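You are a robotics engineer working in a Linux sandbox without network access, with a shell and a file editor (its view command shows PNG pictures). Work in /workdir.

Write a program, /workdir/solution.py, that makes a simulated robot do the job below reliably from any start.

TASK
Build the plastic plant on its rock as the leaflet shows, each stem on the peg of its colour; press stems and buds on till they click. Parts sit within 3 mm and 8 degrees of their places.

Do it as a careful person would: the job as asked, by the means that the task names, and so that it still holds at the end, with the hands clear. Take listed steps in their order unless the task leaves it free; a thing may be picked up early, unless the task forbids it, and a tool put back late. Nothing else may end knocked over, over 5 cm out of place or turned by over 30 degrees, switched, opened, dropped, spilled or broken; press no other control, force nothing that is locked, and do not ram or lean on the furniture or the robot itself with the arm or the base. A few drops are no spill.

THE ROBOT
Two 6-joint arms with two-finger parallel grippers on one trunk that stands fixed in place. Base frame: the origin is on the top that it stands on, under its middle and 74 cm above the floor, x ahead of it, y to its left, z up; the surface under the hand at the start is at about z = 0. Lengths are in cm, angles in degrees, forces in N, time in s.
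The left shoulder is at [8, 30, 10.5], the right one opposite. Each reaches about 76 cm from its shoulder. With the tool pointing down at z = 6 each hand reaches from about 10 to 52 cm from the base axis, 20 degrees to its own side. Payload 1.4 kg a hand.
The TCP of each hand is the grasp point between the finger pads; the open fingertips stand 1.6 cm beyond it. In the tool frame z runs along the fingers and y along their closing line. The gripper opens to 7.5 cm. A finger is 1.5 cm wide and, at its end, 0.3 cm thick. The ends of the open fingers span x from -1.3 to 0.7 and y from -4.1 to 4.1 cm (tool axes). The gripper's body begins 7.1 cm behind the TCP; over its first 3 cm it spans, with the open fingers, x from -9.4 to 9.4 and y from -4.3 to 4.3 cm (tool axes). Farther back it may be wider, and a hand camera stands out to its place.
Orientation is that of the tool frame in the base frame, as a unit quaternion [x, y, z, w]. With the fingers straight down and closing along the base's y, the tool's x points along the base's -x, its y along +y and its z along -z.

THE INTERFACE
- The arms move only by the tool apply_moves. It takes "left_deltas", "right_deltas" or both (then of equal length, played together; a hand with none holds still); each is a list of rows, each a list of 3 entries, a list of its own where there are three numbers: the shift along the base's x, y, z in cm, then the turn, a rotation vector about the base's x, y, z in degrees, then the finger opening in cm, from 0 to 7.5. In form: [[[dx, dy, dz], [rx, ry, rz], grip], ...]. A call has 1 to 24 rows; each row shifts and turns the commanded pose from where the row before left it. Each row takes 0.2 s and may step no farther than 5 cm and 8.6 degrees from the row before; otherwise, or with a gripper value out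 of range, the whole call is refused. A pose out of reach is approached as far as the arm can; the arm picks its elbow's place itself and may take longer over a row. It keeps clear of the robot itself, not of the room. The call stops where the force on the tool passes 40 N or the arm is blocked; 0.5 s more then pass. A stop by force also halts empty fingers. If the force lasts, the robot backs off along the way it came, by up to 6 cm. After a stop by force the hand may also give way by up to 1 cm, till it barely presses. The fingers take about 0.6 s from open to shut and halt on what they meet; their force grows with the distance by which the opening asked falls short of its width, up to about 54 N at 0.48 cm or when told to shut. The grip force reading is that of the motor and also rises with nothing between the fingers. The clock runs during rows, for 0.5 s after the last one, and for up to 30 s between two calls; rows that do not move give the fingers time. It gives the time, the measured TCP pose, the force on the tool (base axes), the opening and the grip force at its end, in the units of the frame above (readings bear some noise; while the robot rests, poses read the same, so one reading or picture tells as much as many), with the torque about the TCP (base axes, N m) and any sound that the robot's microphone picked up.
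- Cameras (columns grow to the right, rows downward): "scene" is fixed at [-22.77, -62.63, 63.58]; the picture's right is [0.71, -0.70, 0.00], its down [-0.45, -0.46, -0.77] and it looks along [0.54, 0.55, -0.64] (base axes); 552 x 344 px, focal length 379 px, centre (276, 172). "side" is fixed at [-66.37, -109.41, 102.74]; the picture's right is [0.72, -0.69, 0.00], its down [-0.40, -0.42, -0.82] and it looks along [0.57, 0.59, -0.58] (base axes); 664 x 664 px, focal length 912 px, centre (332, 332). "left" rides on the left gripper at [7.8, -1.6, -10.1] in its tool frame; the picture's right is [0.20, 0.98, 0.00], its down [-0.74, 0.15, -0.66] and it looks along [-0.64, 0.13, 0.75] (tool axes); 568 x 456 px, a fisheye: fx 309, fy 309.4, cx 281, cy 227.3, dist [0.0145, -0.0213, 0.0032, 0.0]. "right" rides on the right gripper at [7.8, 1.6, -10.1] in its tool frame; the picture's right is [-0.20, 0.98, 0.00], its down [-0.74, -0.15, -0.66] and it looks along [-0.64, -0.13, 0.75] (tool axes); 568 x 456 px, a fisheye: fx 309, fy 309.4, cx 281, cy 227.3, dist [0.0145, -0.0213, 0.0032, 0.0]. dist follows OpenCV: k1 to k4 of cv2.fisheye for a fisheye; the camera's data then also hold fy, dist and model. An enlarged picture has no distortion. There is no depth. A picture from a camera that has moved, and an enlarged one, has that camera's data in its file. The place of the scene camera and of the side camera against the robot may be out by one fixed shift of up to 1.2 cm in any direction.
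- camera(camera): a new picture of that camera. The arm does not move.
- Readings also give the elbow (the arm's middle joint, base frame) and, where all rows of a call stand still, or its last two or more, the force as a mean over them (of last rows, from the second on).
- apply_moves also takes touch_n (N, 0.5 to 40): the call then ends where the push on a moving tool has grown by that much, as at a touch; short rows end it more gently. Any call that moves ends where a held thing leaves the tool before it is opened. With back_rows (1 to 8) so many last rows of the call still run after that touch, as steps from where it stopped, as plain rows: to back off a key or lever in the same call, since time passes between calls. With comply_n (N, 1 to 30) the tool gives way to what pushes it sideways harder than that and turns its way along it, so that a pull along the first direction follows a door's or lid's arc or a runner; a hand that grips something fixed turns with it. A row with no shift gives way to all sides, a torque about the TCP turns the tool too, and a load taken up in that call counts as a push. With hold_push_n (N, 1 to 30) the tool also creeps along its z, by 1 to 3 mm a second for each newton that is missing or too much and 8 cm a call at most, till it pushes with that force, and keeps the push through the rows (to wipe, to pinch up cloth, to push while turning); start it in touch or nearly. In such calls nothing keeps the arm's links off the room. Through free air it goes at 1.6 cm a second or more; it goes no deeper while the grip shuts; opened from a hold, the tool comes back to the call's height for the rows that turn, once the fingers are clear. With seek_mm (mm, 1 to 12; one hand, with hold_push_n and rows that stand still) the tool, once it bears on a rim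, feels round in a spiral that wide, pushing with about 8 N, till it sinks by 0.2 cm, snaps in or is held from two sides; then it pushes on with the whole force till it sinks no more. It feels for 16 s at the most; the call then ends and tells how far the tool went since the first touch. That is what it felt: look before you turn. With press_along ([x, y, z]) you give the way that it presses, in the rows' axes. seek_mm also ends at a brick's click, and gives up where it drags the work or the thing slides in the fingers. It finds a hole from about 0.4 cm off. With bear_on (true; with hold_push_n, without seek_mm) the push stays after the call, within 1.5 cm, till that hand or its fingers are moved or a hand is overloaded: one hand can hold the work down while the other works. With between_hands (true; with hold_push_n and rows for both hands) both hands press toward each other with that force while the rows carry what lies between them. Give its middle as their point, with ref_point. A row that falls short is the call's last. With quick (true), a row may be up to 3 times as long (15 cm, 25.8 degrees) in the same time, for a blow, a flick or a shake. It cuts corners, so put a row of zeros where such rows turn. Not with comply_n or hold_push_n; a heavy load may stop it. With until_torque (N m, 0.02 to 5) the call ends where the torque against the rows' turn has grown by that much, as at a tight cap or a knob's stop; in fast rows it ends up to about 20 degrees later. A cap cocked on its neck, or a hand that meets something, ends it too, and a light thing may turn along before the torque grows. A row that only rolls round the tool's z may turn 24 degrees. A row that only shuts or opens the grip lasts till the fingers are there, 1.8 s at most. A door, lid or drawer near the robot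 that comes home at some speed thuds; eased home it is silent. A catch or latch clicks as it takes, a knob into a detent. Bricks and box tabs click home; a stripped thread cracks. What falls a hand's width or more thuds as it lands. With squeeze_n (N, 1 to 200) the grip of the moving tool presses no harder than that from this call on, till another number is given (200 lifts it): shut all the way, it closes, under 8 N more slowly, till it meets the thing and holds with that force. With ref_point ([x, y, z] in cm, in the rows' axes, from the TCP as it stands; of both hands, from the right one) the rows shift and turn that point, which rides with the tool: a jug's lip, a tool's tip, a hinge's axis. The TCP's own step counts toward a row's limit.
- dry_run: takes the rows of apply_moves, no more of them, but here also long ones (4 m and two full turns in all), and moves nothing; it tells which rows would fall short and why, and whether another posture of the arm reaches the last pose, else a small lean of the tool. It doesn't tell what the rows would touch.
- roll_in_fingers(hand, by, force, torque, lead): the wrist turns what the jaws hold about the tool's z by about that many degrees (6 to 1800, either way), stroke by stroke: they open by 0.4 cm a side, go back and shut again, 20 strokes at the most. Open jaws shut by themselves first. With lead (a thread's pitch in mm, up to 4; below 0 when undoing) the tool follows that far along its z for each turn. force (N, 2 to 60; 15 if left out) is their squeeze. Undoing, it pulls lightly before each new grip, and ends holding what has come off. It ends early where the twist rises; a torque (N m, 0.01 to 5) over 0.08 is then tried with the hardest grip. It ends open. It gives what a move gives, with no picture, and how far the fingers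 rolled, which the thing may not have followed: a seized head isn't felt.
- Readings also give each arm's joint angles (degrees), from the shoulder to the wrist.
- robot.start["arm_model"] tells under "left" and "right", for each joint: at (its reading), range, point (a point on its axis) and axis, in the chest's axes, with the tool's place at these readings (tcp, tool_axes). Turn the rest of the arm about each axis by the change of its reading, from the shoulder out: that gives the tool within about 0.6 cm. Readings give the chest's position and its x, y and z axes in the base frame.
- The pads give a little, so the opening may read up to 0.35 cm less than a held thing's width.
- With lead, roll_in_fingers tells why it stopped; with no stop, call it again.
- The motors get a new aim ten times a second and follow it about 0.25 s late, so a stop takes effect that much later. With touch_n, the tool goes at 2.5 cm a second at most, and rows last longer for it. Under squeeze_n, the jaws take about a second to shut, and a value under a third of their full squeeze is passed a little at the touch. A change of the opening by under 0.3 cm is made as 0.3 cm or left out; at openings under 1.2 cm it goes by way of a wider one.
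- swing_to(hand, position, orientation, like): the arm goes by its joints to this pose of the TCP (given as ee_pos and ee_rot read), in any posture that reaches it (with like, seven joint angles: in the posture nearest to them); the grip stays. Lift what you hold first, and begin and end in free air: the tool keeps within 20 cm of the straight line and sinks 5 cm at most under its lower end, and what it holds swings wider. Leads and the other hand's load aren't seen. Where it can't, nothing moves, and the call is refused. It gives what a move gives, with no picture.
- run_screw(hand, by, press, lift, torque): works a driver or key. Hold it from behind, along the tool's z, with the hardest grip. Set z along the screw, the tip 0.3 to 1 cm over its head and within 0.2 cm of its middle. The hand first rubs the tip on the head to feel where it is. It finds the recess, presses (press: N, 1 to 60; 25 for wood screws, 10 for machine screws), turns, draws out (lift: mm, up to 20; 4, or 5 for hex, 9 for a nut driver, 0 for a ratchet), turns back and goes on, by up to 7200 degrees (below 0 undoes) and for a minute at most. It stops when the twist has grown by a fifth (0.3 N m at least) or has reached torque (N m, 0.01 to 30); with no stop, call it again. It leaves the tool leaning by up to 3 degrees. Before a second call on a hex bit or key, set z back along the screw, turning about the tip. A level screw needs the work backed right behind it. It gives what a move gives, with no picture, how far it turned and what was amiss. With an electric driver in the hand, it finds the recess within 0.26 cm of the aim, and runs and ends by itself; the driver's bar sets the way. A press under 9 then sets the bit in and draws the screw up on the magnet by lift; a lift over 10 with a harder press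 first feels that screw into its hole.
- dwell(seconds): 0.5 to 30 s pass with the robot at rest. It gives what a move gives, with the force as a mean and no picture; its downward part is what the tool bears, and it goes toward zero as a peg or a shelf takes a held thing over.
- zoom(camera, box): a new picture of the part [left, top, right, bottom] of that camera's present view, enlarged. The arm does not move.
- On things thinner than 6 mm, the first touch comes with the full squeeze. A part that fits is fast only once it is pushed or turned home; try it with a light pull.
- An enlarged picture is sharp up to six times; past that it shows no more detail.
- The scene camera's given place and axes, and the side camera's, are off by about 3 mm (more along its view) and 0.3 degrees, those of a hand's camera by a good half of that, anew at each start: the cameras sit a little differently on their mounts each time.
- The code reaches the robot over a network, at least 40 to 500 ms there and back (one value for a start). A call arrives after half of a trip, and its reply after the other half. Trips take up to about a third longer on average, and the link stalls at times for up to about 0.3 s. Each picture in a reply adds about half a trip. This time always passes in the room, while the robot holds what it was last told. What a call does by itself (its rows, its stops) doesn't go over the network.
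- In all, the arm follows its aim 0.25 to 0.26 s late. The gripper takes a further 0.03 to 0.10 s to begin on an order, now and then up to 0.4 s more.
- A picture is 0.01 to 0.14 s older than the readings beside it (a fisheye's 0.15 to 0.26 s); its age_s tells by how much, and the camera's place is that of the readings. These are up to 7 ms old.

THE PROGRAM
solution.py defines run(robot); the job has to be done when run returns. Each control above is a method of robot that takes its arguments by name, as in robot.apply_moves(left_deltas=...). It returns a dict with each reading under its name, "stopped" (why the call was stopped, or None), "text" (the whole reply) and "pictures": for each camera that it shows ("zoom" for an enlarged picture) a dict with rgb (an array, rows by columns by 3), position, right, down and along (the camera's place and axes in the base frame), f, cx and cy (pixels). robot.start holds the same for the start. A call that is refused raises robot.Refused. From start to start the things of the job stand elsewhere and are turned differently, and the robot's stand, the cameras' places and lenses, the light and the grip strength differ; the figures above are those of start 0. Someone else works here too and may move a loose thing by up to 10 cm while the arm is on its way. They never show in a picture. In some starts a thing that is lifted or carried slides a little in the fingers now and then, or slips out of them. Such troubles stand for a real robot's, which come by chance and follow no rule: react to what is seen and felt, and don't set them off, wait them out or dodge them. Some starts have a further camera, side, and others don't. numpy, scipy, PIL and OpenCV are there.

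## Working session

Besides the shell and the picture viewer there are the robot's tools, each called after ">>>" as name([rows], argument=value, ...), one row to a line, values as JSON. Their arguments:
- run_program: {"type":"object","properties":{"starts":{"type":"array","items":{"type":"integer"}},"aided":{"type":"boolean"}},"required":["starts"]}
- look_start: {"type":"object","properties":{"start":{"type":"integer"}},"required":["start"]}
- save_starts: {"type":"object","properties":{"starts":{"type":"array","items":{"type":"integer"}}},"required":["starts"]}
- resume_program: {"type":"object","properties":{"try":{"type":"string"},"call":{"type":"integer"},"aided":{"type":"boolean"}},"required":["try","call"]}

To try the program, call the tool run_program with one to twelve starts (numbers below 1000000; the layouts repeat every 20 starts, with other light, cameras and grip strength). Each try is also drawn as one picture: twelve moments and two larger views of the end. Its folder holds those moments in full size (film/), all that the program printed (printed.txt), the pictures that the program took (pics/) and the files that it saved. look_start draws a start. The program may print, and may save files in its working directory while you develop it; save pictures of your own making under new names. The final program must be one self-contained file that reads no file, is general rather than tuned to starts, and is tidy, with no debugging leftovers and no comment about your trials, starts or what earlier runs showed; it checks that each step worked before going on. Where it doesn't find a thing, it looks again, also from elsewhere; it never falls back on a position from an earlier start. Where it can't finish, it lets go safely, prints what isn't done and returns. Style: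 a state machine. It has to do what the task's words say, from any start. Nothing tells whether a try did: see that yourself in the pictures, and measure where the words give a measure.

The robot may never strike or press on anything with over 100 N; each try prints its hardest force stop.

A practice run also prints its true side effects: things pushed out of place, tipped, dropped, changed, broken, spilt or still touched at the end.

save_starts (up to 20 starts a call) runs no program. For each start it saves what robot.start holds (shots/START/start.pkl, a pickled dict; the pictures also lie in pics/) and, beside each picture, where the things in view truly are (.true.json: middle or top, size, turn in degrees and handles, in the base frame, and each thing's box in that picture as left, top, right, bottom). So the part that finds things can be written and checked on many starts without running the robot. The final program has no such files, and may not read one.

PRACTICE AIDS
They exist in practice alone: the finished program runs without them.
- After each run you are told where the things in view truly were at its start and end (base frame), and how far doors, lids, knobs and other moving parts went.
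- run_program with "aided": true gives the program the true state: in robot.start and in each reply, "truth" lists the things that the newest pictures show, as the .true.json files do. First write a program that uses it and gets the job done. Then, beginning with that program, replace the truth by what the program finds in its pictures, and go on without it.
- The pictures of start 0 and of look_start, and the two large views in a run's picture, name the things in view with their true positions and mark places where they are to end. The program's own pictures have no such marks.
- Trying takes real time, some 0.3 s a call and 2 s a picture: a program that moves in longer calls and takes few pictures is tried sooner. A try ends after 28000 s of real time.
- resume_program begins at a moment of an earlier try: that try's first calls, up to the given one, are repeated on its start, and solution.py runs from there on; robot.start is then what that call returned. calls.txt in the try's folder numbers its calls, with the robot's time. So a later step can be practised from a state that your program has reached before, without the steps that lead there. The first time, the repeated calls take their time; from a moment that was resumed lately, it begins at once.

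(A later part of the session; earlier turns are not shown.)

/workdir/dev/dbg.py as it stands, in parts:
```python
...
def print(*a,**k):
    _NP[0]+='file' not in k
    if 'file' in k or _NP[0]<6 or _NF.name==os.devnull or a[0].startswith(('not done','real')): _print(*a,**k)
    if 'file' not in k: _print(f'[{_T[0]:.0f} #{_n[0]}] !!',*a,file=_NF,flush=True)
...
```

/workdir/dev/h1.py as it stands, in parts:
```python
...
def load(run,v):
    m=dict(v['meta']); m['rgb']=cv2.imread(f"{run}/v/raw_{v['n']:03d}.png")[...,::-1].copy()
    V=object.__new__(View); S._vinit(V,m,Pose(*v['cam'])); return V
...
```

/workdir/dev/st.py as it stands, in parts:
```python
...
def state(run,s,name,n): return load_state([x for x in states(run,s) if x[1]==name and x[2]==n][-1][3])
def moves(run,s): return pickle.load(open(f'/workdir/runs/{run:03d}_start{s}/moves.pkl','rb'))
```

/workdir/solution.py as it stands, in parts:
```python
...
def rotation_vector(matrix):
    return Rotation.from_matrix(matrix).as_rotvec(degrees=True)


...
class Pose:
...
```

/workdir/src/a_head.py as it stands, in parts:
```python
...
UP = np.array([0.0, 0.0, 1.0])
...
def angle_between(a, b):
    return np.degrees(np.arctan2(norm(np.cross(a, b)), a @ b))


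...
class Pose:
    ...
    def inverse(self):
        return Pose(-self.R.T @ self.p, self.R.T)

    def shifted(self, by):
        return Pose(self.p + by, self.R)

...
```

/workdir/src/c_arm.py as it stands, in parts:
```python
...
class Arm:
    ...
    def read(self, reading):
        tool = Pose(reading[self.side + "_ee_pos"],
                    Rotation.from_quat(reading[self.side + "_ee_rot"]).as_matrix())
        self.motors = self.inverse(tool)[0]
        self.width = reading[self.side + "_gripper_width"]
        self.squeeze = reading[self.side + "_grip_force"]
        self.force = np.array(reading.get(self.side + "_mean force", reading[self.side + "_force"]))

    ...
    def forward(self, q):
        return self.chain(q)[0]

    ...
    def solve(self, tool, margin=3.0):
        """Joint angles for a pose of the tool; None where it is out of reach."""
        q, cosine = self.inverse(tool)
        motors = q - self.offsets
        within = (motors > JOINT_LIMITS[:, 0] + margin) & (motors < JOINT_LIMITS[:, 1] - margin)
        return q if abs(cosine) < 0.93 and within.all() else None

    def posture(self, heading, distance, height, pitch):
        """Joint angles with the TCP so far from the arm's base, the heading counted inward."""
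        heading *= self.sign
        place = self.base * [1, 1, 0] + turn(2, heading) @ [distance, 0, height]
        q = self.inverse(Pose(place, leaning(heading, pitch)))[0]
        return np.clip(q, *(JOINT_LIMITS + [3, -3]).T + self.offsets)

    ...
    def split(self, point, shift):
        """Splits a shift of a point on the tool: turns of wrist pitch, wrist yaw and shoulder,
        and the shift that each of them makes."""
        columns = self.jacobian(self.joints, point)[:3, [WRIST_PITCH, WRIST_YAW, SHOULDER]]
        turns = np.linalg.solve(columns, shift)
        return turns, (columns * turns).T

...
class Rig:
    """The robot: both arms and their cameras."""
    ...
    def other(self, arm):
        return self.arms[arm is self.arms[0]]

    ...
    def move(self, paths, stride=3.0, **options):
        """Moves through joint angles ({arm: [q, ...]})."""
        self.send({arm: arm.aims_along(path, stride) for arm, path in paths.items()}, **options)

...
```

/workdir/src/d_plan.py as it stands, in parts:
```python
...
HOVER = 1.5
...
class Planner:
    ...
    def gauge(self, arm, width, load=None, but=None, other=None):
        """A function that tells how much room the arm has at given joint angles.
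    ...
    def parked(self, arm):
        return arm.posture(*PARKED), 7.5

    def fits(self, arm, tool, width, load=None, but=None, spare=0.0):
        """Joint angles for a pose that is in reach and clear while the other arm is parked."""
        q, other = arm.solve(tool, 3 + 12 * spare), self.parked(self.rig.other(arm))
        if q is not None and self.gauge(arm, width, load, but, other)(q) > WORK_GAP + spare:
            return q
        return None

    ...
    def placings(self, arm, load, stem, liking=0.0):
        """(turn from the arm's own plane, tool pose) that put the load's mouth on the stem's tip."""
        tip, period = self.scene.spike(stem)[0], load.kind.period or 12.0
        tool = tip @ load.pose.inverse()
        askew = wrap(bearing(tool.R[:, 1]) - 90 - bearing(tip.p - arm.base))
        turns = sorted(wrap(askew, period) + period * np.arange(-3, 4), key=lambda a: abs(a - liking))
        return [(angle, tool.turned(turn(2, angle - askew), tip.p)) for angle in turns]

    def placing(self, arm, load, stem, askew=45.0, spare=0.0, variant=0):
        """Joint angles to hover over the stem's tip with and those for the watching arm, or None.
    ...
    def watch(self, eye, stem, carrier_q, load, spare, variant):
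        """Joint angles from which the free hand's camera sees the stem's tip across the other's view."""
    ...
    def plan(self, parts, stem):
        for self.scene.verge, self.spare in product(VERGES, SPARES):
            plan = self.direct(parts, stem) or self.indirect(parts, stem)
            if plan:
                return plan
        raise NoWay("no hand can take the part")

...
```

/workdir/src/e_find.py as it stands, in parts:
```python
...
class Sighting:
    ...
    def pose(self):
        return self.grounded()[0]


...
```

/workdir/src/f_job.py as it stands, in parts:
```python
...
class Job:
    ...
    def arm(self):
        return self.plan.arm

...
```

```bash
cd /workdir && cat src/f_job.py; cat dev/dbg.py
```

```text
# --------------------------------------------------------------------------------------------
# Watching a part over its stem

@dataclass
class Fix:
    """What the cameras tell of a held part and the tip that it is to go on."""
    shift: np.ndarray  # from the part's mouth to the tip
    lean: np.ndarray   # the rotation vector that would make their axes agree
    spin: float = 0.0  # the turn that would set a ring's leaves right

    @property
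    def twist(self):
        return self.lean + UP * self.spin


def triangulate(views, parts, tips):
    """Joins the fits in the carrier's and the watcher's pictures. Only differences within one
    picture count, so that the errors in the cameras' places drop out."""
    across = [unit(np.cross(tip.p - view.pose.p, tip.axis)) for view, tip in zip(views, tips)]
    upward = unit(np.cross(across[1], tips[1].p - views[1].pose.p))
    apart = [tip.p - part.p for part, tip in zip(parts, tips)]
    shift = np.linalg.solve(across + [upward], [across[0] @ apart[0], across[1] @ apart[1], upward @ apart[1]])
    lean = np.linalg.solve([np.cross(part.axis, n) for part, n in zip(parts, across)] + [parts[0].axis],
                           [-np.degrees(n @ part.axis) for part, n in zip(parts, across)] + [0])
    return Fix(shift, lean)


class Tracker:
    """Follows a held part and its stem's tip in the cameras of the carrying and the watching hand."""

    def __init__(self, rig, scene, arm, load, stem):
        self.rig, self.arm, self.eye, self.load, self.stem = rig, arm, rig.other(arm), load, stem
        self.goal, self.spike = scene.spike(stem)
        self.collar = scene.fitted([stem])[-1] if load.kind.form == "bud" else None
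        self.tip = self.own_tip = self.goal  # as the watcher sees it, and as the carrier does
        self.parallax = np.zeros(3)          # from the carrier's sight of a thing to the watcher's
        self.doubt = 1.8                     # of these, in cm

    def fit_tip(self, view, guess, reach):
        """The tip's pose in a picture. A short tip is looked for over the ring that it stands out of."""
        if self.collar and reach > 0.4:
            kind, pose = self.collar.kind, self.collar.pose.shifted(guess.p - self.goal.p)
            ring = match(view, kind.shape, kind.colour, spun(pose, 16), reach)
            if ring.quality > 0.45:
                guess, reach = Pose(ring.pose.along(HUB_HEIGHT + HOLE_DEPTH)), 0.25
        found = match(view, self.spike, self.stem, rocked(view, guess, 3), reach, (0.2 + reach / 5, 1.5))
        if found.quality < (0.4 if reach < 0.5 else 0.55):
            raise Trouble("the %s stem's tip is not in sight" % self.stem)
        return found.pose

    def find_tip(self):
        self.tip = self.fit_tip(self.rig.look(self.eye, self.goal.p - UP, 5.0), self.goal, 2.5)
        self.parallax = self.tip.p - self.goal.p

    def fit_load(self, arm, reach):
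        """A picture from one hand's camera with the held part covered, and the part's pose in it."""
        kind = self.load.kind
        guess = (self.arm.tool @ self.load.pose).shifted(self.parallax * (arm is self.eye))
        view = self.rig.look(arm, guess.p - UP * 0.5, max(kind.radius + 0.4, 2.6) + max(0, self.doubt - 0.8))
        jaws = fingers(self.arm.width).placed(self.load.pose.inverse())
        span = 50 if kind.form == "bud" and reach > 1 else 6
        guesses = spun(guess, 8) if kind.period else rocked(view, guess, span, 1.5 + span // 20)
        found = match(view, kind.shape, kind.colour, guesses, reach, (0.2 + reach / 3, 1.5), jaws)
        if found.quality < 0.45:
            raise Trouble("the %s hand's camera does not see the part" % arm.side)
        view.cover(kind.shape, found.pose)
        view.cover(jaws, found.pose)
        return view, found.pose

    def fix(self):
        kind = self.load.kind
        own_view, own = self.fit_load(self.arm, 0.5)
        self.load.pose = self.arm.tool.inverse() @ own
        side_view, side = self.fit_load(self.eye, self.doubt)
        self.parallax = side.p - own.p
        if not kind.period:
            self.tip = self.fit_tip(side_view, self.tip, 0.4)
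        own_tip = self.fit_tip(own_view, self.own_tip, self.doubt)
        fix = triangulate([own_view, side_view], [own, side], [own_tip, self.tip])
        if kind.period:
            fix.spin = wrap(bearing(self.goal.R[:, 0]) - bearing(own.R[:, 0]), kind.period)
        self.own_tip, self.doubt = Pose(own.p + fix.shift), 0.7
        return fix

    def adopt(self, fix):
        """Takes the part's lean, which its own hand's camera hardly sees, from the watcher."""
        own = self.arm.tool @ self.load.pose
        own = own.turned(swing(own.axis, rotation(-fix.lean) @ UP), own.along(self.load.kind.grip_height))
        self.load.pose = self.arm.tool.inverse() @ own

    def depth(self):
        """How far the part's mouth is under the tip."""
        view, side = self.fit_load(self.eye, 1.0)
        seen = view.project(np.array([side.p, self.tip.p, self.tip.p - UP]))
        down = seen[2] - seen[1]
        return (seen[0] - seen[1]) @ down / (down @ down)


# --------------------------------------------------------------------------------------------
# The job

SQUEEZE = {"ring": 20, "stem": 200, "bud": 200}
LEAN_LIMIT = {"ring": 2.5, "stem": 2.5, "bud": 4.5}
SPIN_LIMIT = 2.5
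LONGEST_SLIDE, LAST_SLIDE = 6.5, 4.0  # of a ring down its stem: in the fingers, and by itself
TRIES = 7  # for each step


class State(Enum):
    SURVEY = auto()
    CHOOSE = auto()
    APPROACH = auto()
    GRASP = auto()
    SET_DOWN = auto()
    CARRY = auto()
    ALIGN = auto()
    INSERT = auto()
    SLIDE = auto()
    PRESS = auto()
    RELEASE = auto()
    CONFIRM = auto()
    RECOVER = auto()
    DONE = auto()


class Job:
    """The state machine. Each state is the method of its name and returns the next state."""

    def __init__(self, robot):
        self.rig, self.scene = Rig(robot), Scene()
        self.planner = Planner(self.rig, self.scene)
        self.finder = Finder(self.rig, self.scene, self.planner)
        self.steps, self.given_up = list(STEPS), []
        self.plan = self.load = self.tracker = self.target = None
        self.mishaps = 0

    def run(self, state=State.SURVEY):
        while state is not State.DONE:
            try:
                state = getattr(self, state.name.lower())()
            except (Trouble, self.rig.robot.Refused) as trouble:
                print("%s: %s" % (state.name.lower(), trouble))
                self.mishaps += 1
                state = State.RECOVER if self.mishaps < TRIES + 4 else State.DONE
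        for stem in PLANT:
            left = [colour + " " + KINDS[colour].form for at, colour in self.given_up + self.steps if at == stem]
            if left:
                print("not done at the %s peg: %s" % (stem, ", ".join(left)))

    @property
    def stem(self):
        return self.steps[0][0]

    @property
    def kind(self):
        return KINDS[self.steps[0][1]]

    @property
    def arm(self):
        return self.plan.arm

    @property
    def mouth(self):
        return self.arm.tool @ self.load.pose.p

    def holding(self):
        return self.load is not None and abs(self.arm.width - self.kind.grip_width) < 0.4

    def let_go(self):
        """Opens the fingers and draws them off the part."""
        arm, opening = self.arm, self.kind.opening
        self.rig.grip(arm, opening)
        self.load = None
        clear = self.planner.stand_off(arm, arm.tool, opening)
        self.rig.glide(arm, arm.tool.shifted(UP * 4) if clear is None else arm.forward(clear))

    def go_on(self, steps):
        self.steps, self.mishaps = steps, 0
        self.scene.threaded, self.rig.clicked = None, False
        return State.CHOOSE

    def survey(self):
        """Finds the rock and the parts. A part that is not on the table may be on its stem."""
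        wanted = [KINDS[colour] for _, colour in self.steps]
        self.finder.survey(wanted)
        if self.scene.rock is None:
            raise Trouble("the rock is not in sight")
        self.scene.enclose()
        if self.plan and self.kind in self.finder.missing(wanted):
            due = self.scene.due(self.stem, self.kind)
            if self.scene.threaded or self.finder.sees_in_place(due, self.arm):
                self.scene.threaded = due
                return State.CONFIRM
        self.scene.threaded = None
        return State.CHOOSE

    def choose(self):
        if not self.steps:
            for arm in sorted(self.rig.arms, key=lambda arm: self.plan is not None and arm is not self.arm):
                self.planner.park(arm)
            return State.DONE
        parts = [part for part in self.scene.loose if part.kind is self.kind]
        if not parts:
            raise Trouble("no %s %s is in sight" % (self.kind.colour, self.kind.form))
        self.plan = self.planner.plan(parts, self.stem)
        return State.APPROACH

    def approach(self):
        """Goes near the part and looks at it afresh."""
        arm, part, kind = self.arm, self.plan.part, self.kind
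        self.planner.park(self.rig.other(arm))
        arm.opening = kind.opening
        self.planner.go(arm, self.planner.stand_off(arm, self.plan.tool, kind.opening))
        others = [] if self.scene.threaded else resting(kind, part.middle * [1, 1, 0])
        found = self.finder.inspect(arm, kind, [part.pose] + others, 2.5)
        if found.quality < 0.62:
            raise Trouble("the part is not where it was")
        before, part.pose = part.pose, settled(found.pose)
        tool = self.plan.tool.turned(swing(before.axis, part.pose.axis), before.p)
        self.plan.tool = tool.shifted(part.pose.p - before.p)
        moved = norm(part.pose.p - before.p) > 2.5 or angle_between(before.axis, part.pose.axis) > 12
        if moved and not self.scene.threaded:
            self.mishaps += 1
            return State.CHOOSE
        return State.GRASP

    def grasp(self):
        arm, part, kind = self.arm, self.plan.part, self.kind
        to_floor = 0.7 * (part.pose.tilt > 45)
        self.rig.descend(arm, self.plan.tool, np.zeros(3), 2.2, 0.15, -to_floor)
        self.rig.grip(arm, 0, SQUEEZE[kind.form])
        self.load = Part(kind, arm.tool.inverse() @ part.pose)
        if not self.holding():
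            raise Trouble("the fingers did not close on the part")
        if self.scene.threaded:
            return State.PRESS
        self.scene.loose.remove(part)
        if kind.period and part.pose.tilt < 1:
            self.scene.vacant.append(part.pose.p)
        self.rig.glide(arm, arm.tool.shifted(UP * 3))
        self.finder.inspect_load(arm, self.load)
        return State.SET_DOWN if self.plan.spot else State.CARRY

    def set_down(self):
        """Puts the part on the table: at the planned spot, or else wherever it can go."""
        arm, part = self.arm, self.plan.part
        self.planner.park(self.rig.other(arm))
        for spot in filter(None, [self.plan.spot, *self.planner.set_downs(arm, part, self.load), part.pose]):
            tool = self.plan.tool if spot is part.pose else spot @ self.load.pose.inverse()
            try:
                self.planner.go(arm, arm.solve(tool.shifted(UP * 3), 0.0), self.load)
                self.rig.descend(arm, tool, self.load.pose.p, 1.5, 0.3, -0.4)
            except NoWay:
                continue
            self.scene.loose.append(Part(self.kind, spot))
            self.let_go()
            return State.CHOOSE if self.mishaps < TRIES else State.RECOVER
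        raise NoWay("the part cannot be put down")

    def carry(self):
        """Brings the watching hand to its post and the part over its stem."""
        arm, eye = self.arm, self.rig.other(self.arm)
        self.planner.park(arm, self.load)
        self.finder.inspect_load(arm, self.load)
        placing = self.planner.placing(arm, self.load, self.stem, variant=self.mishaps)
        if placing is None:
            self.mishaps += 1
            note("!! cannot go on as held")
            return State.SET_DOWN
        hover, watch = placing
        eye.opening = 7.5
        self.planner.go(eye, watch)
        self.tracker = Tracker(self.rig, self.scene, arm, self.load, self.stem)
        self.tracker.find_tip()
        self.planner.go(arm, arm.raised(hover, 1.5), self.load)
        self.rig.move({arm: [arm.raised(hover, 0.7 * (self.kind.form == "bud"))]})
        return State.ALIGN

    def align(self):
        """Steers the part till lowering it by the shoulder brings its mouth on the tip."""
        arm = self.arm
        for attempt in range(12):
            fix = self.tracker.fix()
            point, tip = self.load.pose.p, self.mouth + fix.shift
            shifts = arm.split(self.mouth, fix.shift)[1]
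            miss, gap = norm(shifts[0] + shifts[1]), min(-fix.shift[2], -shifts[2, 2])
            room = 0.35 + 2.5 * abs(arm.jacobian(arm.joints, tip)[2, WRIST_PITCH])
            note("align", attempt, fix.shift, fix.twist.round(1), "miss %.2f gap %.2f" % (miss, gap))
            if norm(fix.twist) > 10:
                self.tracker.adopt(fix)
                raise Trouble("the part sits askew in the fingers")
            straight = max(norm(fix.lean) - LEAN_LIMIT[self.kind.form], abs(fix.spin) - SPIN_LIMIT) < 0.15 * attempt
            if straight and miss < 0.06 + 0.005 * attempt and 0 < gap < room + 0.9:
                self.target = tip
                return State.INSERT
            if straight and miss < 0.6 and room - 0.3 < gap < room + 0.9:
                self.rig.steer(arm, point, tip, 0.04)
            else:
                goal = arm.tool.turned(rotation(fix.twist * (not straight)), self.mouth).shifted(fix.shift)
                if gap < 0.3:
                    self.rig.nod(arm, arm.raised(arm.joints, 1.0 - gap))
                self.rig.descend(arm, goal, point, room + 1.2, 0.1, room + 0.2)
        raise Trouble("the part does not come to rest over the tip")

    def insert(self):
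        """Lowers the part onto the tip and sees that it has gone over it."""
        arm = self.arm
        for depth in (0.6, 1.1):
            self.rig.lower(arm, self.load.pose.p, self.target - UP * depth)
            seen = self.tracker.depth()
            note("insert", depth, "%.2f" % seen, arm.force)
            if seen > 0.22:
                self.target = self.mouth + UP * seen
                self.scene.threaded = self.scene.due(self.stem, self.kind)
                can_press = self.kind.form != "ring" and angle_between(arm.tool.axis, -UP) < 45
                return State.PRESS if can_press else State.SLIDE
        self.rig.nod(arm, arm.raised(arm.joints, 1.0))
        self.mishaps += 1
        note("!! rests on the tip")
        return State.ALIGN if self.mishaps < TRIES else State.RECOVER

    def slide(self):
        """Takes the part down its stem till it has only a short way left to slide by itself."""
        arm, way = self.arm, norm(self.tracker.goal.p - self.scene.threaded.pose.p)
        depth = self.planner.slide(arm, self.load, self.stem, min(way - LAST_SLIDE, LONGEST_SLIDE))
        if depth > 1.5:
            self.rig.glide(arm, arm.tool.shifted(-UP * depth))
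            note("slid %.1f" % depth, arm.force)
            self.rig.relax(arm)
        else:
            self.rig.lower(arm, self.load.pose.p, self.target - UP)
        return State.RELEASE

    def press(self):
        """Pushes ever harder till the part clicks."""
        arm, start = self.arm, self.arm.tool
        for force in range(5, min(21 + 3 * self.mishaps, 33), 3):
            if not self.rig.clicked:
                self.rig.press(arm, start, self.load.pose.p, force, 2.0 * (force > 12))
                note("press", force, arm.tool.p - start.p, arm.force, arm.width)
        self.rig.relax(arm)
        return State.RELEASE

    def release(self):
        self.let_go()
        there = self.finder.sees_in_place(self.scene.threaded, self.arm)
        return State.CONFIRM if there or self.rig.clicked else State.SURVEY

    def confirm(self):
        """Counts the part as fitted; a stem or bud that has not clicked is taken again and pressed."""
        if self.kind.form == "ring" or self.rig.clicked:
            self.scene.built[self.stem].append(self.kind)
            return self.go_on(self.steps[1:])
        self.mishaps += 1
        note("!! no click")
        self.plan = self.planner.regrip(self.scene.threaded)
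        return State.APPROACH if self.mishaps < TRIES else State.RECOVER

    def recover(self):
        """Gets clear and tries again; after too many tries it leaves that stem as it is."""
        if not self.steps:
            return State.DONE
        if self.load and self.scene.threaded:
            return State.RELEASE
        if self.holding():
            self.rig.glide(self.arm, self.arm.tool.shifted(UP * 3))
            self.planner.park(self.rig.other(self.arm))
            return State.SET_DOWN if self.plan.spot or self.mishaps >= TRIES else State.CARRY
        if self.load:
            self.let_go()
        if self.rig.clicked and self.scene.threaded:
            return State.CONFIRM
        if self.mishaps < TRIES:
            return State.SURVEY
        self.given_up += [step for step in self.steps if step[0] == self.stem]
        return self.go_on([step for step in self.steps if step not in self.given_up])


def run(robot):
    Job(robot).run()

# ---------------- development only ----------------
import pickle, os, time
np.set_printoptions(precision=2,suppress=True,linewidth=200)
LOG=[]; VIEWS=[]; _n=[0]
def _draw(view,shape,pose,hidden,col):
    pts,_=view.outline(shape,pose,hidden,2.0)
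    if len(pts):
        u=np.round(view.project(pose@pts)).astype(int); view.dbg[u[:,1],u[:,0]]=col
_vinit=View.__init__
def _vi(self,picture,pose):
    _vinit(self,picture,pose); self.dbg=picture['rgb'].copy(); _n[0]+=1; self.n=_n[0]
    self.meta={k:(v if k!='rgb' else v.shape) for k,v in picture.items()}
    VIEWS.append(dict(n=self.n,meta=self.meta,cam=(pose.p,pose.R)))
    os.makedirs('v',exist_ok=True); cv2.imwrite(f'v/raw_{self.n:03d}.png',picture['rgb'][...,::-1])
View.__init__=_vi
_match=match
def match(view,shape,colour,guesses,reach,spread=(0.7,3.0),hidden=None,tries=3):
    m=_match(view,shape,colour,guesses,reach,spread,hidden,tries)
    _draw(view,shape,m.pose,hidden,(255,0,255) if colour not in('purple','pink','red') else (0,255,0))
    view.k=getattr(view,'k',0)+1
    if view.k<8: cv2.putText(view.dbg,f'{view.n} {colour} {m.quality:.2f}',(3,16*view.k),0,.55,(255,255,0),1)
    cv2.imwrite(f'v/fit_{view.n:03d}.jpg',view.dbg[...,::-1],[1,92])
    P=lambda p:(p.p,p.R)
    LOG.append(dict(n=view.n,meta=view.meta,cam=P(view.pose),colour=colour,pieces=shape.pieces if len(shape.pieces)<5 else None,guesses=[P(g) for g in guesses],reach=reach,spread=spread,hidden=hidden.pieces if hidden else None,pose=P(m.pose),q=m.quality))
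    return m
_send=Rig.send
MOVES=[]; REP=[]
def _s(self,aims,rest=0,**o):
    b={a.side:(a.aim.copy(),a.motors.copy()) for a in aims}
    try: _send(self,aims,rest,**o)
    finally:
        for a in aims: MOVES.append(dict(side=a.side,aim0=b[a.side][0],m0=b[a.side][1],aims=np.array(aims[a]),aim=a.aim.copy(),m=a.motors.copy(),force=a.force.copy(),width=a.width,n=_n[0]))
Rig.send=_s
_T=[0]; _NF=open(os.devnull,'w')
def note(*a): print(f'[{_T[0]:.0f} #{_n[0]}]',*a,file=_NF,flush=True)
import io
STATES=[]; _CALLS=[0]
_SHARED={**{'K'+k:v for k,v in KINDS.items()},**{'D'+k:v for k,v in DISCS.items()}}; _IDS={id(v):k for k,v in _SHARED.items()}
class _P(pickle.Pickler):
    def persistent_id(s,o):
        if id(o) in _IDS: return _IDS[id(o)]
        if type(o).__name__=='W': return 'robot'
        if isinstance(o,np.ndarray) and o.dtype==np.uint8 and o.ndim==3: return 'img%d,%d'%o.shape[:2]
    def reducer_override(s,o):
        if isinstance(o,type) and globals().get(o.__name__) is o and o.__module__==__name__: return eval,('__import__("builtins")._CLS["%s"]'%o.__name__,)
        return NotImplemented
def load_state(blob,robot=None):
    import builtins; builtins._CLS=globals()
    class U(pickle.Unpickler):
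        def persistent_load(s,k): return robot if k=='robot' else np.zeros((*eval(k[3:]),3),np.uint8) if k[:3]=='img' else _SHARED[k]
    return U(io.BytesIO(blob)).load()
def _trace(name):
    f=getattr(Job,name)
    def g(self):
        note(name.upper(),*(self.steps[0] if self.steps and name in('approach',) else ()),*((self.arm.side,self.plan.part.pose.p,'pitch %.0f'%np.degrees(np.arcsin(-(swing(self.plan.part.pose.axis,UP)@self.plan.tool.R)[2,0])),'spot' if self.plan.spot else '') if name=='approach' else ()))
        if name in('choose','carry','survey','release','recover','press','grasp'):
            b=io.BytesIO(); _P(b).dump(self); STATES.append((_CALLS[0],name,_n[0],b.getvalue())); note('call',_CALLS[0]) if name=='choose' else 0
        return f(self)
    setattr(Job,name,g)
if 'Job' in globals():
    for _s_ in State:
        if _s_.name!='DONE': _trace(_s_.name.lower())
_print=print; _NP=[0]
def print(*a,**k):
    _NP[0]+='file' not in k
    if 'file' in k or _NP[0]<6 or _NF.name==os.devnull or a[0].startswith(('not done','real')): _print(*a,**k)
    if 'file' not in k: _print(f'[{_T[0]:.0f} #{_n[0]}] !!',*a,file=_NF,flush=True)
_SKIP=('left_','right_','chest','t:')
def _wrap_robot(robot):
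    am=robot.apply_moves
    def f(**kw):
        r=am(**kw); _T[0]=r['t']; REP.append({k:v for k,v in r.items() if k not in('pictures','text')}); ex=[l for l in r['text'].split('\n') if not(l.startswith(_SKIP) or 'joints allow' in l) and l.strip()]
        if ex or r['stopped']: note('   >>',r['stopped'],ex)
        return r
    class W:
        def __getattr__(s,k):
            _CALLS[0]+=k in('apply_moves','camera','zoom')
            return f if k=='apply_moves' else getattr(robot,k)
    return W()
_run=run
def run(robot):
    global _NF
    t=time.time(); _NF=open('log.txt','w')
    try:
        if robot.start.get('t',0)>1 or 'right_ee_pos' not in robot.start:
            d,call=open('/workdir/dev/resume.txt').read().split(); _CALLS[0]=int(call)
            c,name,_n[0],blob=[s for s in pickle.load(open(f'/workdir/runs/{d}/states.pkl','rb')) if s[0]==int(call)][-1]
            load_state(blob,_wrap_robot(robot)).run(State[name.upper()])
        else: _run(_wrap_robot(robot))
    finally:
        pickle.dump(STATES,open('states.pkl','wb'))
        pickle.dump(REP,open('rep.pkl','wb')); pickle.dump(LOG,open('fits.pkl','wb')); pickle.dump(MOVES,open('moves.pkl','wb')); pickle.dump(VIEWS,open('views.pkl','wb')); print('real time',round(time.time()-t),'cpu',round(time.process_time()))
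```

```bash
cd /workdir/dev && cat st.py t1.py ed.py lg.py; grep -n "cannot go on" ../runs/025_start{3,12,8}/log.txt | head -20
```

```text
import sys,pickle,numpy as np
sys.path.insert(0,'/workdir')
import solution as S
from solution import *
np.set_printoptions(precision=2,suppress=True,linewidth=200)
def states(run,s): return pickle.load(open(f'/workdir/runs/{run:03d}_start{s}/states.pkl','rb'))
def state(run,s,name,n): return load_state([x for x in states(run,s) if x[1]==name and x[2]==n][-1][3])
def moves(run,s): return pickle.load(open(f'/workdir/runs/{run:03d}_start{s}/moves.pkl','rb'))
from st import *
M=moves(25,5)
for m in [m for m in M if 196<=m['n']<=197 and m['side']=='right']: print(m['n'],len(m['aims']),m['aim'],m['m']-m['aim'],m['force'])
def parts(J,q):
    P=J.planner; l,r=J.rig.arms
    a,ra,n=P.body(r,q+r.offsets,2.0); b,rb,_=P.body(l,l.joints,l.width)
    D=norm(a[:,None]-b,axis=-1)-ra[:,None]-rb; i,j=np.unravel_index(D.argmin(),D.shape)
    print('gap %.1f'%D.min(),'R',i-n,a[i],r.forward(q+r.offsets).inverse()@a[i],'L',j-n,b[j],l.tool.inverse()@b[j],'L tool',l.tool.p,l.width)
J=state(25,12,'carry',259); parts(J,np.array([69.4,37,58.5,56.2,95.7,15.7])); parts(J,np.array([69.3,35.3,63.6,50,96.4,16.4]))
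print(J.load.pose.p,angle_between(J.load.pose.axis,-UP))
J=state(25,3,'carry',253); parts(J,np.array([67.8,41.3,58.3,56.6,94.5,13.2]))
J=state(25,5,'choose',197)
for m in [m for m in M if m['n']==197 and m['side']=='right']: parts(J,m['m'])
for s,n in((12,259),(3,253),(8,353)):
    J=state(25,s,'carry',n); P=J.planner; arm=J.arm; print(s,P.spare,J.scene.verge,angle_between(J.load.pose.axis,-UP),angle_between(J.plan.tool.axis,-UP))
    for angle,tool in P.placings(arm,J.load,J.stem):
        q=arm.solve(tool.shifted(UP*HOVER)); 
        print('  %.0f'%angle,arm.inverse(tool.shifted(UP*HOVER))[0]-arm.offsets,q is not None and P.gauge(arm,1.85,J.load,J.stem,P.parked(J.rig.other(arm)))(q),P.fits(arm,tool.shifted(-UP*1.2),3.3,but=J.stem) is not None, q is not None and P.watch(J.rig.other(arm),J.stem,q,J.load,0,0) is not None)
def sub(path,*pairs):
    s=open('/workdir/'+path).read()
    for a,b in pairs:
        assert s.count(a)==1,(path,a,s.count(a))
        s=s.replace(a,b)
    open('/workdir/'+path,'w').write(s)
# compact per-step summary of logs: lg.py RUN [starts]
import sys,glob,re
for d in sorted(glob.glob(f'/workdir/runs/{int(sys.argv[1]):03d}_*'),key=lambda r:int(r.split('start')[1])):
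    s=d.split('start')[1]
    if sys.argv[2:] and s not in sys.argv[2:]: continue
    out=[]; cur=None
    for l in open(d+'/log.txt'):
        m=re.match(r'\[(\d+) #(\d+)\] (.*)',l)
        if not m: continue
        t,n,x=m.groups(); w=x.split()
        if w[0]=='APPROACH': out.append(f' | {w[2][:2]}>{w[1][:2]}{w[3][0].upper()}{x.split("pitch ")[1].split()[0]}{"*" if "spot" in x else ""}#{n} ')
        elif w[0]=='align': out.append('a')
        elif w[0]=='insert': out.append(f'i{w[2]} ')
        elif w[0]=='press': out.append('p')
        elif w[0]=="slid": out.append(f"v{w[1][0]} ")
        elif w[0]=='check': out.append(f'c{w[1]}' if float(w[1])<.6 else '')
        elif w[0]=='!!': out.append(f' <{x[3:48]} #{n}> ')
        elif w[0]=='SURVEY': out.append(' SURVEY')
        elif w[0]=='>>' and 'snap' not in x: out.append(f' <{x[:90]}> ')
    print(s,''.join(out),'\n')
../runs/025_start3/log.txt:339:[1434 #254] !! cannot go on as held
../runs/025_start12/log.txt:343:[1796 #260] !! cannot go on as held
../runs/025_start8/log.txt:106:[1297 #354] !! cannot go on as held
```

```bash
cd /workdir; grep -n -B14 -A10 "cannot go on" runs/025_start12/log.txt | head -70 | cut -c1-220
```

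```text
329-[1746 #256] PRESS
330-[1749 #256] press 5 [-0.04  0.02 -0.15] [2.25 1.55 7.64] 1.82
331-[1751 #256]    >> None ['heard: snap']
332-[1751 #256] press 8 [-0.08  0.04 -0.28] [ 2.2   0.92 10.81] 1.82
333-[1754 #256] RELEASE
334-[1770 #257] check 0.90 [-0.81 -0.75  1.09] spin -0
335-[1770 #257] CONFIRM
336-[1770 #257] CHOOSE
337-[1770 #257] call 739
338-[1770 #257] APPROACH black purple right [ 39.99 -18.3    0.41] pitch 30 
339-[1776 #258] GRASP
340-[1790 #259] load 0.86 [-0.01 -0.01 -0.09] turn 5 1.82
341-[1790 #259] CARRY
342-[1796 #260] load 0.85 [ 0.03 -0.01  0.  ] turn 1 1.82
343:[1796 #260] !! cannot go on as held
344-[1796 #260] SET_DOWN
345-[1806 #260]    >> None ['right hand out of reach, approached as far as the arm can: row 10 (row 10: the arm would meet the other arm; short by 0.9 cm and 0.0 degrees)']
346-[1809 #260]    >> None ['right hand out of reach, approached as far as the arm can: row 7 (row 7: the arm would meet the other arm; short by 1.1 cm and 0.0 degrees)']
347-[1810 #260]    >> None ['right hand out of reach, approached as far as the arm can: row 1 (row 1: the arm would meet the other arm; short by 0.8 cm and 3.0 degrees)']
348-[1834 #260] CHOOSE
349-[1834 #260] call 761
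350-[1834 #260] APPROACH black purple left [26.03 19.14  0.43] pitch 22 
351-[1848 #261] !! approach: the part is not where it was
352-[1848 #261] RECOVER
353-[1848 #261] SURVEY
```

```bash
cd /workdir/dev && cat > t1.py <<'E'
from st import *
for s,n in((12,259),(3,253),(8,353)):
    J=state(25,s,'carry',n); P=J.planner; arm=J.arm; print(s,J.mishaps,P.spare,J.scene.verge,angle_between(J.load.pose.axis,-UP),angle_between(J.plan.tool.axis,-UP),J.scene.rock.p)
    print(P.placing(arm,J.load,J.stem,variant=J.mishaps))
    for angle,tool in P.placings(arm,J.load,J.stem):
        q=arm.solve(tool.shifted(UP*HOVER)); 
        print('  %.0f'%angle,arm.inverse(tool.shifted(UP*HOVER))[0]-arm.offsets,arm.inverse(tool.shifted(UP*3))[0]-arm.offsets,q is not None and P.gauge(arm,1.85,J.load,J.stem,P.parked(J.rig.other(arm)))(q),P.fits(arm,tool.shifted(-UP*1.2),3.3,but=J.stem) is not None, q is not None and P.watch(J.rig.other(arm),J.stem,q,J.load,0,0) is not None)
E
python3 t1.py
```

```text
12 0 0.5 6.5 26.123391140198024 30.000000000025263 [32.75  2.39  1.94]
(array([56.21, 36.05, 45.57, 72.29, 91.41,  0.74]), array([ 29.53, -49.77, 130.28,  40.75,  83.05,  -4.2 ]))
  -1 [56.   33.57 46.83 68.82 89.11  0.96] [56.   36.57 37.95 74.7  89.11  0.96] 3.303761373404917 True True
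  11 [ 55.06  33.82  46.37  69.32  83.43 -10.67] [ 55.06  36.91  37.32  75.28  83.43 -10.67] 3.6123079056254404 True True
  -13 [56.91 34.57 45.03 70.48 94.72 12.64] [56.91 37.93 35.42 76.72 94.72 12.64] 3.137460829773085 True True
  23 [ 54.16  35.37  43.56  72.02  77.95 -22.44] [ 54.16  39.09  33.24  78.63  77.95 -22.44] 3.890000000000006 True True
  -25 [ 57.77  37.02  40.58  74.48 100.02  24.52] [ 57.77  41.75  28.19  82.14 100.02  24.52] 3.137460829773074 True True
  35 [ 53.33  38.57  37.68  77.28  72.9  -34.51] [ 53.33  45.39  21.03  87.11  72.9  -34.51] 3.443730090019532 True True
  -37 [ 58.51  41.74  31.78  81.67 104.74  36.76] [ 58.51  48.62  15.02  91.56 104.74  36.76] False True False
3 0 0.5 6.5 28.735041272012833 30.000000000032784 [33.21  2.63  1.94]
(array([56.75, 31.63, 53.59, 66.11, 92.06, -1.82]), array([ 28.96, -49.47, 130.34,  40.37,  83.19,  -4.11]))
  2 [55.88 31.47 53.46 66.72 89.26 -2.34] [55.88 33.43 46.67 71.55 89.26 -2.34] 3.144896201657227 True True
  -10 [57.14 32.97 50.92 68.83 95.54  9.39] [57.14 35.18 43.61 73.92 95.54  9.39] 3.144896201657234 True True
  14 [ 54.56  31.3   53.69  66.89  82.87 -14.04] [ 54.56  33.24  46.94  71.7   82.87 -14.04] 3.2352952978880762 True True
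  -22 [ 58.26  35.98  45.66  73.42 101.4   21.37] [ 58.26  38.91  36.91  79.24 101.4   21.37] 3.1448962016572413 True True
  26 [ 53.25  32.46  51.63  69.34  76.67 -25.92] [ 53.25  34.61  44.46  74.35  76.67 -25.92] 3.5290041608124807 True True
  -34 [ 59.18  41.2   36.24  81.21 106.56  33.75] [ 59.18  47.95  19.71  90.99 106.56  33.75] 3.1448962016572377 True True
  38 [ 52.02  35.12  46.91  74.24  70.96 -38.19] [ 52.02  37.87  38.54  79.86  70.96 -38.19] 3.6727955726697883 True True
8 0 0.5 6.5 20.560721943185502 22.000000000026446 [32.91  2.54  1.94]
(array([51.18, 27.41, 67.59, 64.63, 87.19, -3.22]), array([ 37.83, -35.13, 120.22,  47.05,  85.89,  -3.71]))
  -3 [52.39 27.   66.83 63.86 87.93 -3.18] [52.39 27.77 62.21 67.71 87.93 -3.18] 2.670056534162819 True True
  57 [ 55.28  31.8   58.81  75.28 107.42  57.41] [ 55.28  32.96  53.46  79.47 107.42  57.41] 3.230279838637456 True True
  -63 [ 50.3   36.82  50.47  83.51  71.45 -64.54] [ 50.3   38.58  43.93  88.28  71.45 -64.54] 2.815116942963422 True False
  117 [ 55.85  57.25  13.   116.97 109.22 121.27] [ 55.85  55.86  13.   118.36 109.22 121.27] False False False
  -123 [  51.09   58.17   13.    120.26   74.96 -126.84] [  51.09   56.8    13.    121.63   74.96 -126.84] False False False
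  177 [ 53.76  59.22  13.   126.28  93.06 178.11] [ 53.76  57.86  13.   127.63  93.06 178.11] False False False
  -183 [ 53.76  59.22  13.   126.28  93.06 178.11] [ 53.76  57.86  13.   127.63  93.06 178.11] False False False
```

```bash
cd /workdir; for s in 3 8; do grep -B5 "cannot go on" runs/025_start$s/log.txt | cut -c1-200; done; cat runs/025_start*/log.txt | grep " load " | awk '{print $(NF-1)}' | sort -n | uniq -c | tr '\n' ';'; cd dev; python3 lg.py 25 9 10 | cut -c1-2500
```

```text
[1412 #251] APPROACH black purple right [ 40.6  -17.66   0.41] pitch 30 
[1417 #252] GRASP
[1429 #253] load 0.78 [ 0.25 -0.   -0.28] turn 3 1.83
[1429 #253] CARRY
[1434 #254] load 0.83 [ 0.14 -0.02 -0.07] turn 4 1.83
[1434 #254] !! cannot go on as held
[1271 #351] APPROACH white green left [35.18 35.31  0.41] pitch 22 
[1281 #352] GRASP
[1293 #353] load 0.88 [-0.09 -0.01  0.06] turn 0 1.23
[1293 #353] CARRY
[1297 #354] load 0.90 [ 0.03 -0.01 -0.02] turn 0 1.23
[1297 #354] !! cannot go on as held
    117 0;     77 1;     48 2;     24 3;     15 4;      6 5;      2 6;      1 8;      1 11;      1 17;9  SURVEY | wh>whR22#42 aai0.84 ppp | bl>blR22#52 aai0.80 ppp | br>brR22#62 aaai0.71 pppp | gr>whL22#74 aaai0.65  | gr>blL22#86 aaai0.64 v4  | gr>brL22#98 aai0.52 v6  | gr>brL22#108 aaaai0.68 v5 c0.50c0.56 | te>blL22#123 ai0.58 v4  | te>blL22#131 aaai0.52 v2  | te>brL22#143  <align: the right hand's camera does not see t #149> aai0.43 v4  | te>brL22#157 aai0.56 v2  | re>whR22#167 aai0.73  | re>blL22#177 aai0.38  | re>brR22#187 aaaai0.65  | ye>whR22#201 aai0.67  | ye>blR30#211 aai0.79  | ye>brR22#221 aai0.63  | or>whR22#231 aai0.59 pp | pu>blR30#241 aaai0.42 pp | pi>brR78#253  | pi>brR88#254 a <align: the part sits askew in the fingers #260> aai0.50  <no click #268>  | pi>brL22#268 ppp <real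 time 1741 cpu 75 #270>  

10  SURVEY | wh>whR22#38  <approach: the part is not where it was #39>  SURVEY | wh>whR22#73 aaai0.56 ppp | bl>blR22#85 aaai0.49 pppp | br>brR22#97 aai0.52 ppp | gr>whL22#107 aai0.57  | gr>blL22#117 aai0.82 v4  | gr>brL22#127 aaai0.58 v6  | gr>brL22#139 aai0.91 v5 c0.52 | te>blL22#149 aaai0.74 v4  | te>blL22#161 aaai0.60 v2  | te>brL22#173 aai0.76 v4  | te>brL22#183 aai0.92 v2  | re>whR22#193 aaai0.67  | re>blL22#205 aai0.60  | re>brR-15*#215  | re>brR30#217 aai0.72  | ye>whR22#227 aai0.62  | ye>blR30#237 aaai0.36  | ye>brR30#249 aaaai0.31  | or>whR22#263 aaai0.58 pppppp <no click #275>  | or>whR22#275 ppppppp <no click #277>  | or>whR22#277  | pu>blR88*#279  | pu>blR78#281 aai-0.30 i0.29  <no click #292>  | pu>blL22#292 ppppppp | pi>brR30#294 aaaai0.21 i0.58 pp <real time 2024 cpu 88 #309>  
```

```bash
cd /workdir/dev && ls ../runs/025_start8/ && diff <(cat ../runs/025_start8/solution.py) ../solution.py | head; cat > t1.py <<'E'
from st import *
for s,n in((12,259),(3,253),(8,353)):
    J=state(25,s,'carry',n); P=J.planner; arm=J.arm
    F=[f for f in pickle.load(open(f'/workdir/runs/025_start{s}/fits.pkl','rb')) if f['n']==n+1]
    m=[m for m in moves(25,s) if m['n']==n and m['side']==arm.side][-1]
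    arm.motors=m['m']; 
    old=J.load.pose
    for f in F:
        J.load.pose=arm.tool.inverse()@Pose(*f['pose']); print(s,f['q'],J.load.pose.p-old.p,rotation_vector(J.load.pose.R@old.R.T))
        print(P.placing(arm,J.load,J.stem,variant=J.mishaps))
        for angle,tool in P.placings(arm,J.load,J.stem)[:3]:
            q=arm.solve(tool.shifted(UP*HOVER)); 
            print('  %.0f'%angle,arm.inverse(tool.shifted(UP*HOVER))[0]-arm.offsets,arm.inverse(tool.shifted(UP*3))[0]-arm.offsets,q is not None and P.gauge(arm,1.85,J.load,J.stem,P.parked(J.rig.other(arm)))(q),P.fits(arm,tool.shifted(-UP*1.2),3.3,but=J.stem) is not None, q is not None and P.watch(J.rig.other(arm),J.stem,q,J.load,0,0) is not None)
E
python3 t1.py
```

```text
calls.txt
film
film.png
fits.pkl
log.txt
moves.pkl
pics
printed.txt
rep.pkl
solution.py
states.pkl
v
views.pkl
12 0.8543844819068909 [-0.02 -0.01  0.01] [ 0.05 -1.31 -0.33]
None
  -1 [55.93 36.16 42.08 72.29 89.01  1.27] [55.93 40.32 30.85 79.36 89.01  1.27] 3.3262415226442372 True True
  11 [ 55.12  36.45  41.55  72.81  83.65 -10.38] [ 55.12  40.79  29.94  80.07  83.65 -10.38] 3.635894840982101 True True
  -13 [56.73 37.2  40.18 73.96 94.31 12.95] [56.73 42.12 27.4  81.82 94.31 12.95] 3.1502147211856073 True True
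3 0.831809937953949 [-0.09 -0.02  0.13] [ 1.21 -2.96 -1.97]
None
  1 [55.17 36.4  44.24 73.97 87.78 -0.94] [55.17 39.66 34.86 80.1  87.78 -0.94] 3.229942640464449 True True
  -11 [56.19 37.46 42.36 75.49 93.38 10.84] [56.19 41.14 32.11 82.06 93.38 10.84] 3.229942640464449 True True
  13 [ 54.12  36.73  43.63  74.72  82.16 -12.72] [ 54.12  40.11  33.98  80.98  82.16 -12.72] 3.229942640464442 True True
8 0.8976093530654907 [-0.01 -0.01  0.03] [0.33 0.11 0.1 ]
None
  -3 [52.51 26.79 67.11 63.66 88.3  -2.96] [52.51 27.56 62.5  67.5  88.3  -2.96] 2.7085780698346453 False True
  57 [ 55.41  32.07  58.33  75.77 107.72  57.71] [ 55.41  33.26  52.92  79.98 107.72  57.71] 3.230279838637447 True True
  -63 [ 50.27  36.3   51.28  82.85  71.49 -64.34] [ 50.27  37.99  44.89  87.55  71.49 -64.34] 2.8267925843255255 True False
```

```bash
cd /workdir && cat > dev/t_swing.py <<'E'

def run(robot):
    rig=Rig(robot); arm=rig.arms[1]; last={}
    def show(tag): print(tag,'aim',arm.aim.round(2),'m-aim',(arm.motors-arm.aim).round(2))
    def sync(q):
        pose=arm.forward(q); r=robot.dwell(seconds=0.5); t0=r['t']
        try:
            r=robot.swing_to(hand='right',position=pose.p.tolist(),orientation=Rotation.from_matrix(pose.R).as_quat().tolist(),like=list(r['right_joint angles']))
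        except robot.Refused as e:
            print('refused',e); return
        print('swing took',r['t']-t0,[l for l in r['text'].split('\n') if not l.startswith(('left_','right_','chest','t:'))],r['right_gripper_width'])
        arm.read(r); arm.aim=q.copy()
    def tour():
        for p in ((30,30,8,22),(0,20,22,30),(10,34,12,22)):
            rig.move({arm:[arm.posture(*p)]}); show(str(p))
    arm.opening=2.6
    tour()
    sync(arm.motors.copy()); show('after swing')
    tour()
    r=robot.apply_moves(right_deltas=[[[0.6,-0.5,0.7],[2,1,-2],2.6]]); arm.read(r); show('desync')
    tour()
    sync(arm.motors.copy()); show('after swing')
    tour()
    rig.move({arm:[arm.posture(-50,24,2.5,0)]}); show('low')
    sync(arm.motors.copy()); show('after swing')
    rig.move({arm:[arm.posture(0,20,22,30)]})
    sync(arm.posture(20,30,20,40)); show('after long swing')
    tour()
E
cat src/a_head.py src/b_vision.py src/c_arm.py dev/t_swing.py > solution.py; sed -i 's/arm.posture(-50,24,2.5,0)/arm.posture(10,34,11,0)/' solution.py; python3 -c "import solution"
```

```text
(no output)
```

>>> run_program(starts=[0])

```text
start 0: the program ran to its end; ended at 75 s after 27 calls; force stops 0; side effects: none; picture: runs/026_start0/film.png
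truly, at the start (base frame, cm): cast rock base middle [33.0, -8.0, 1.4], turned -90.0 degrees; broad green leaf ring middle [45.0, 8.8, 1.3], turned 90.0 degrees; feathery teal leaf ring middle [45.0, 16.7, 1.3], turned 113.0 degrees; feathery teal leaf ring middle [36.0, 16.7, 1.3], turned 136.0 degrees; red leaf ring middle [33.7, -32.7, 1.3], turned 159.0 degrees; small yellow leaf ring middle [33.8, -40.7, 1.3], turned -178.0 degrees; broad green leaf ring middle [36.0, 24.6, 1.3], turned 101.0 degrees; broad green leaf ring middle [36.0, 8.8, 1.3], turned 124.0 degrees; feathery teal leaf ring middle [27.0, 24.6, 1.3], turned 147.0 degrees; feathery teal leaf ring middle [27.0, 16.7, 1.3], turned 170.0 degrees; red leaf ring middle [12.4, -42.7, 0.9], turned -158.0 degrees; small yellow leaf ring middle [33.8, -24.7, 1.3], turned -144.0 degrees; broad green leaf ring middle [27.0, 8.8, 1.3], turned 112.0 degrees; red leaf ring middle [26.6, -24.6, 1.3], turned 135.0 degrees; small yellow leaf ring middle [26.7, -32.7, 1.3], turned 158.0 degrees; black plant stem middle [46.0, -40.7, 6.3], turned -90.0 degrees
truly, at the end (base frame, cm): cast rock base middle [33.0, -8.0, 1.4], turned -90.0 degrees; broad green leaf ring middle [45.0, 8.8, 1.3], turned 90.0 degrees; feathery teal leaf ring middle [45.0, 16.7, 1.3], turned 113.0 degrees; feathery teal leaf ring middle [36.0, 16.7, 1.3], turned 136.0 degrees; red leaf ring middle [33.7, -32.7, 1.3], turned 159.0 degrees; small yellow leaf ring middle [33.8, -40.7, 1.3], turned -178.0 degrees; broad green leaf ring middle [36.0, 24.6, 1.3], turned 101.0 degrees; broad green leaf ring middle [36.0, 8.8, 1.3], turned 124.0 degrees; feathery teal leaf ring middle [27.0, 24.6, 1.3], turned 147.0 degrees; feathery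 teal leaf ring middle [27.0, 16.7, 1.3], turned 170.0 degrees; red leaf ring middle [12.4, -42.7, 0.9], turned -158.0 degrees; small yellow leaf ring middle [33.8, -24.7, 1.3], turned -144.0 degrees; broad green leaf ring middle [27.0, 8.8, 1.3], turned 112.0 degrees; red leaf ring middle [26.6, -24.6, 1.3], turned 135.0 degrees; small yellow leaf ring middle [26.7, -32.7, 1.3], turned 158.0 degrees; black plant stem middle [46.0, -40.7, 6.3], turned -90.0 degrees
(30, 30, 8, 22) aim [ 30.    -3.61 118.62  42.99  90.     0.  ] m-aim [-0.09 -0.02  0.36 -0.08 -0.08 -0.19]
(0, 20, 22, 30) aim [  0.   -28.8  105.75  73.05  90.     0.  ] m-aim [ 0.21 -0.2   0.21 -0.13  0.61  0.29]
(10, 34, 12, 22) aim [ 10.     4.06 101.76  52.18  90.    -0.  ] m-aim [-0.06 -0.03  0.49 -0.21 -0.   -0.23]
swing took 0.8999999999999986 [] 2.57
after swing aim [  9.94   4.03 102.24  51.97  90.    -0.23] m-aim [-0.02  0.02 -0.04  0.02 -0.01 -0.02]
(30, 30, 8, 22) aim [ 30.    -3.61 118.62  42.99  90.     0.  ] m-aim [-0.07  0.16  0.29 -0.1  -0.07  0.57]
(0, 20, 22, 30) aim [  0.   -28.8  105.75  73.05  90.     0.  ] m-aim [ 0.17 -0.06  0.18 -0.24  0.47 -0.19]
(10, 34, 12, 22) aim [ 10.     4.06 101.76  52.18  90.    -0.  ] m-aim [ 0.09  0.41 -0.22  0.06  0.03  0.39]
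desync aim [ 10.     4.06 101.76  52.18  90.    -0.  ] m-aim [-1.79  0.67 -2.44  1.14 -0.87  0.31]
(30, 30, 8, 22) aim [ 30.    -3.61 118.62  42.99  90.     0.  ] m-aim [-2.79  1.21 -2.36  2.28 -1.5  -0.05]
(0, 20, 22, 30) aim [  0.   -28.8  105.75  73.05  90.     0.  ] m-aim [-3.48  3.   -3.42  1.4  -1.81 -0.29]
(10, 34, 12, 22) aim [ 10.     4.06 101.76  52.18  90.    -0.  ] m-aim [-2.16  2.01 -3.64  2.88 -2.25  0.9 ]
swing took 0.8999999999999986 [] 2.57
after swing aim [ 7.84  6.07 98.11 55.06 87.75  0.9 ] m-aim [ 0.    0.    0.02 -0.02  0.    0.  ]
(30, 30, 8, 22) aim [ 30.    -3.61 118.62  42.99  90.     0.  ] m-aim [-0.    0.04  0.36 -0.06 -0.19 -0.08]
(0, 20, 22, 30) aim [  0.   -28.8  105.75  73.05  90.     0.  ] m-aim [ 0.11  0.15  0.07 -0.01  0.27  0.03]
(10, 34, 12, 22) aim [ 10.     4.06 101.76  52.18  90.    -0.  ] m-aim [-0.05  0.09  0.68 -0.41 -0.01 -0.21]
low aim [10.   25.06 77.3  77.64 90.   -0.  ] m-aim [-0.11  0.05  0.37 -0.21 -0.25  0.13]
swing took 0.8999999999999986 [] 2.57
after swing aim [ 9.89 25.12 77.67 77.42 89.75  0.13] m-aim [-0.07  0.01 -0.02 -0.   -0.11 -0.07]
swing took 1.0999999999999943 [] 2.57
after long swing aim [ 20.   -19.07 109.57  49.5   90.    -0.  ] m-aim [-0.21 -0.24 -0.48  2.8   0.11  0.39]
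(30, 30, 8, 22) aim [ 30.    -3.61 118.62  42.99  90.     0.  ] m-aim [ 0.16  0.07  0.34  0.17 -0.22 -0.13]
(0, 20, 22, 30) aim [  0.   -28.8  105.75  73.05  90.     0.  ] m-aim [ 0.18 -0.11  0.17 -0.19  0.34  0.21]
(10, 34, 12, 22) aim [ 10.     4.06 101.76  52.18  90.    -0.  ] m-aim [ 0.01  0.11  0.47 -0.12 -0.13 -0.25]
```

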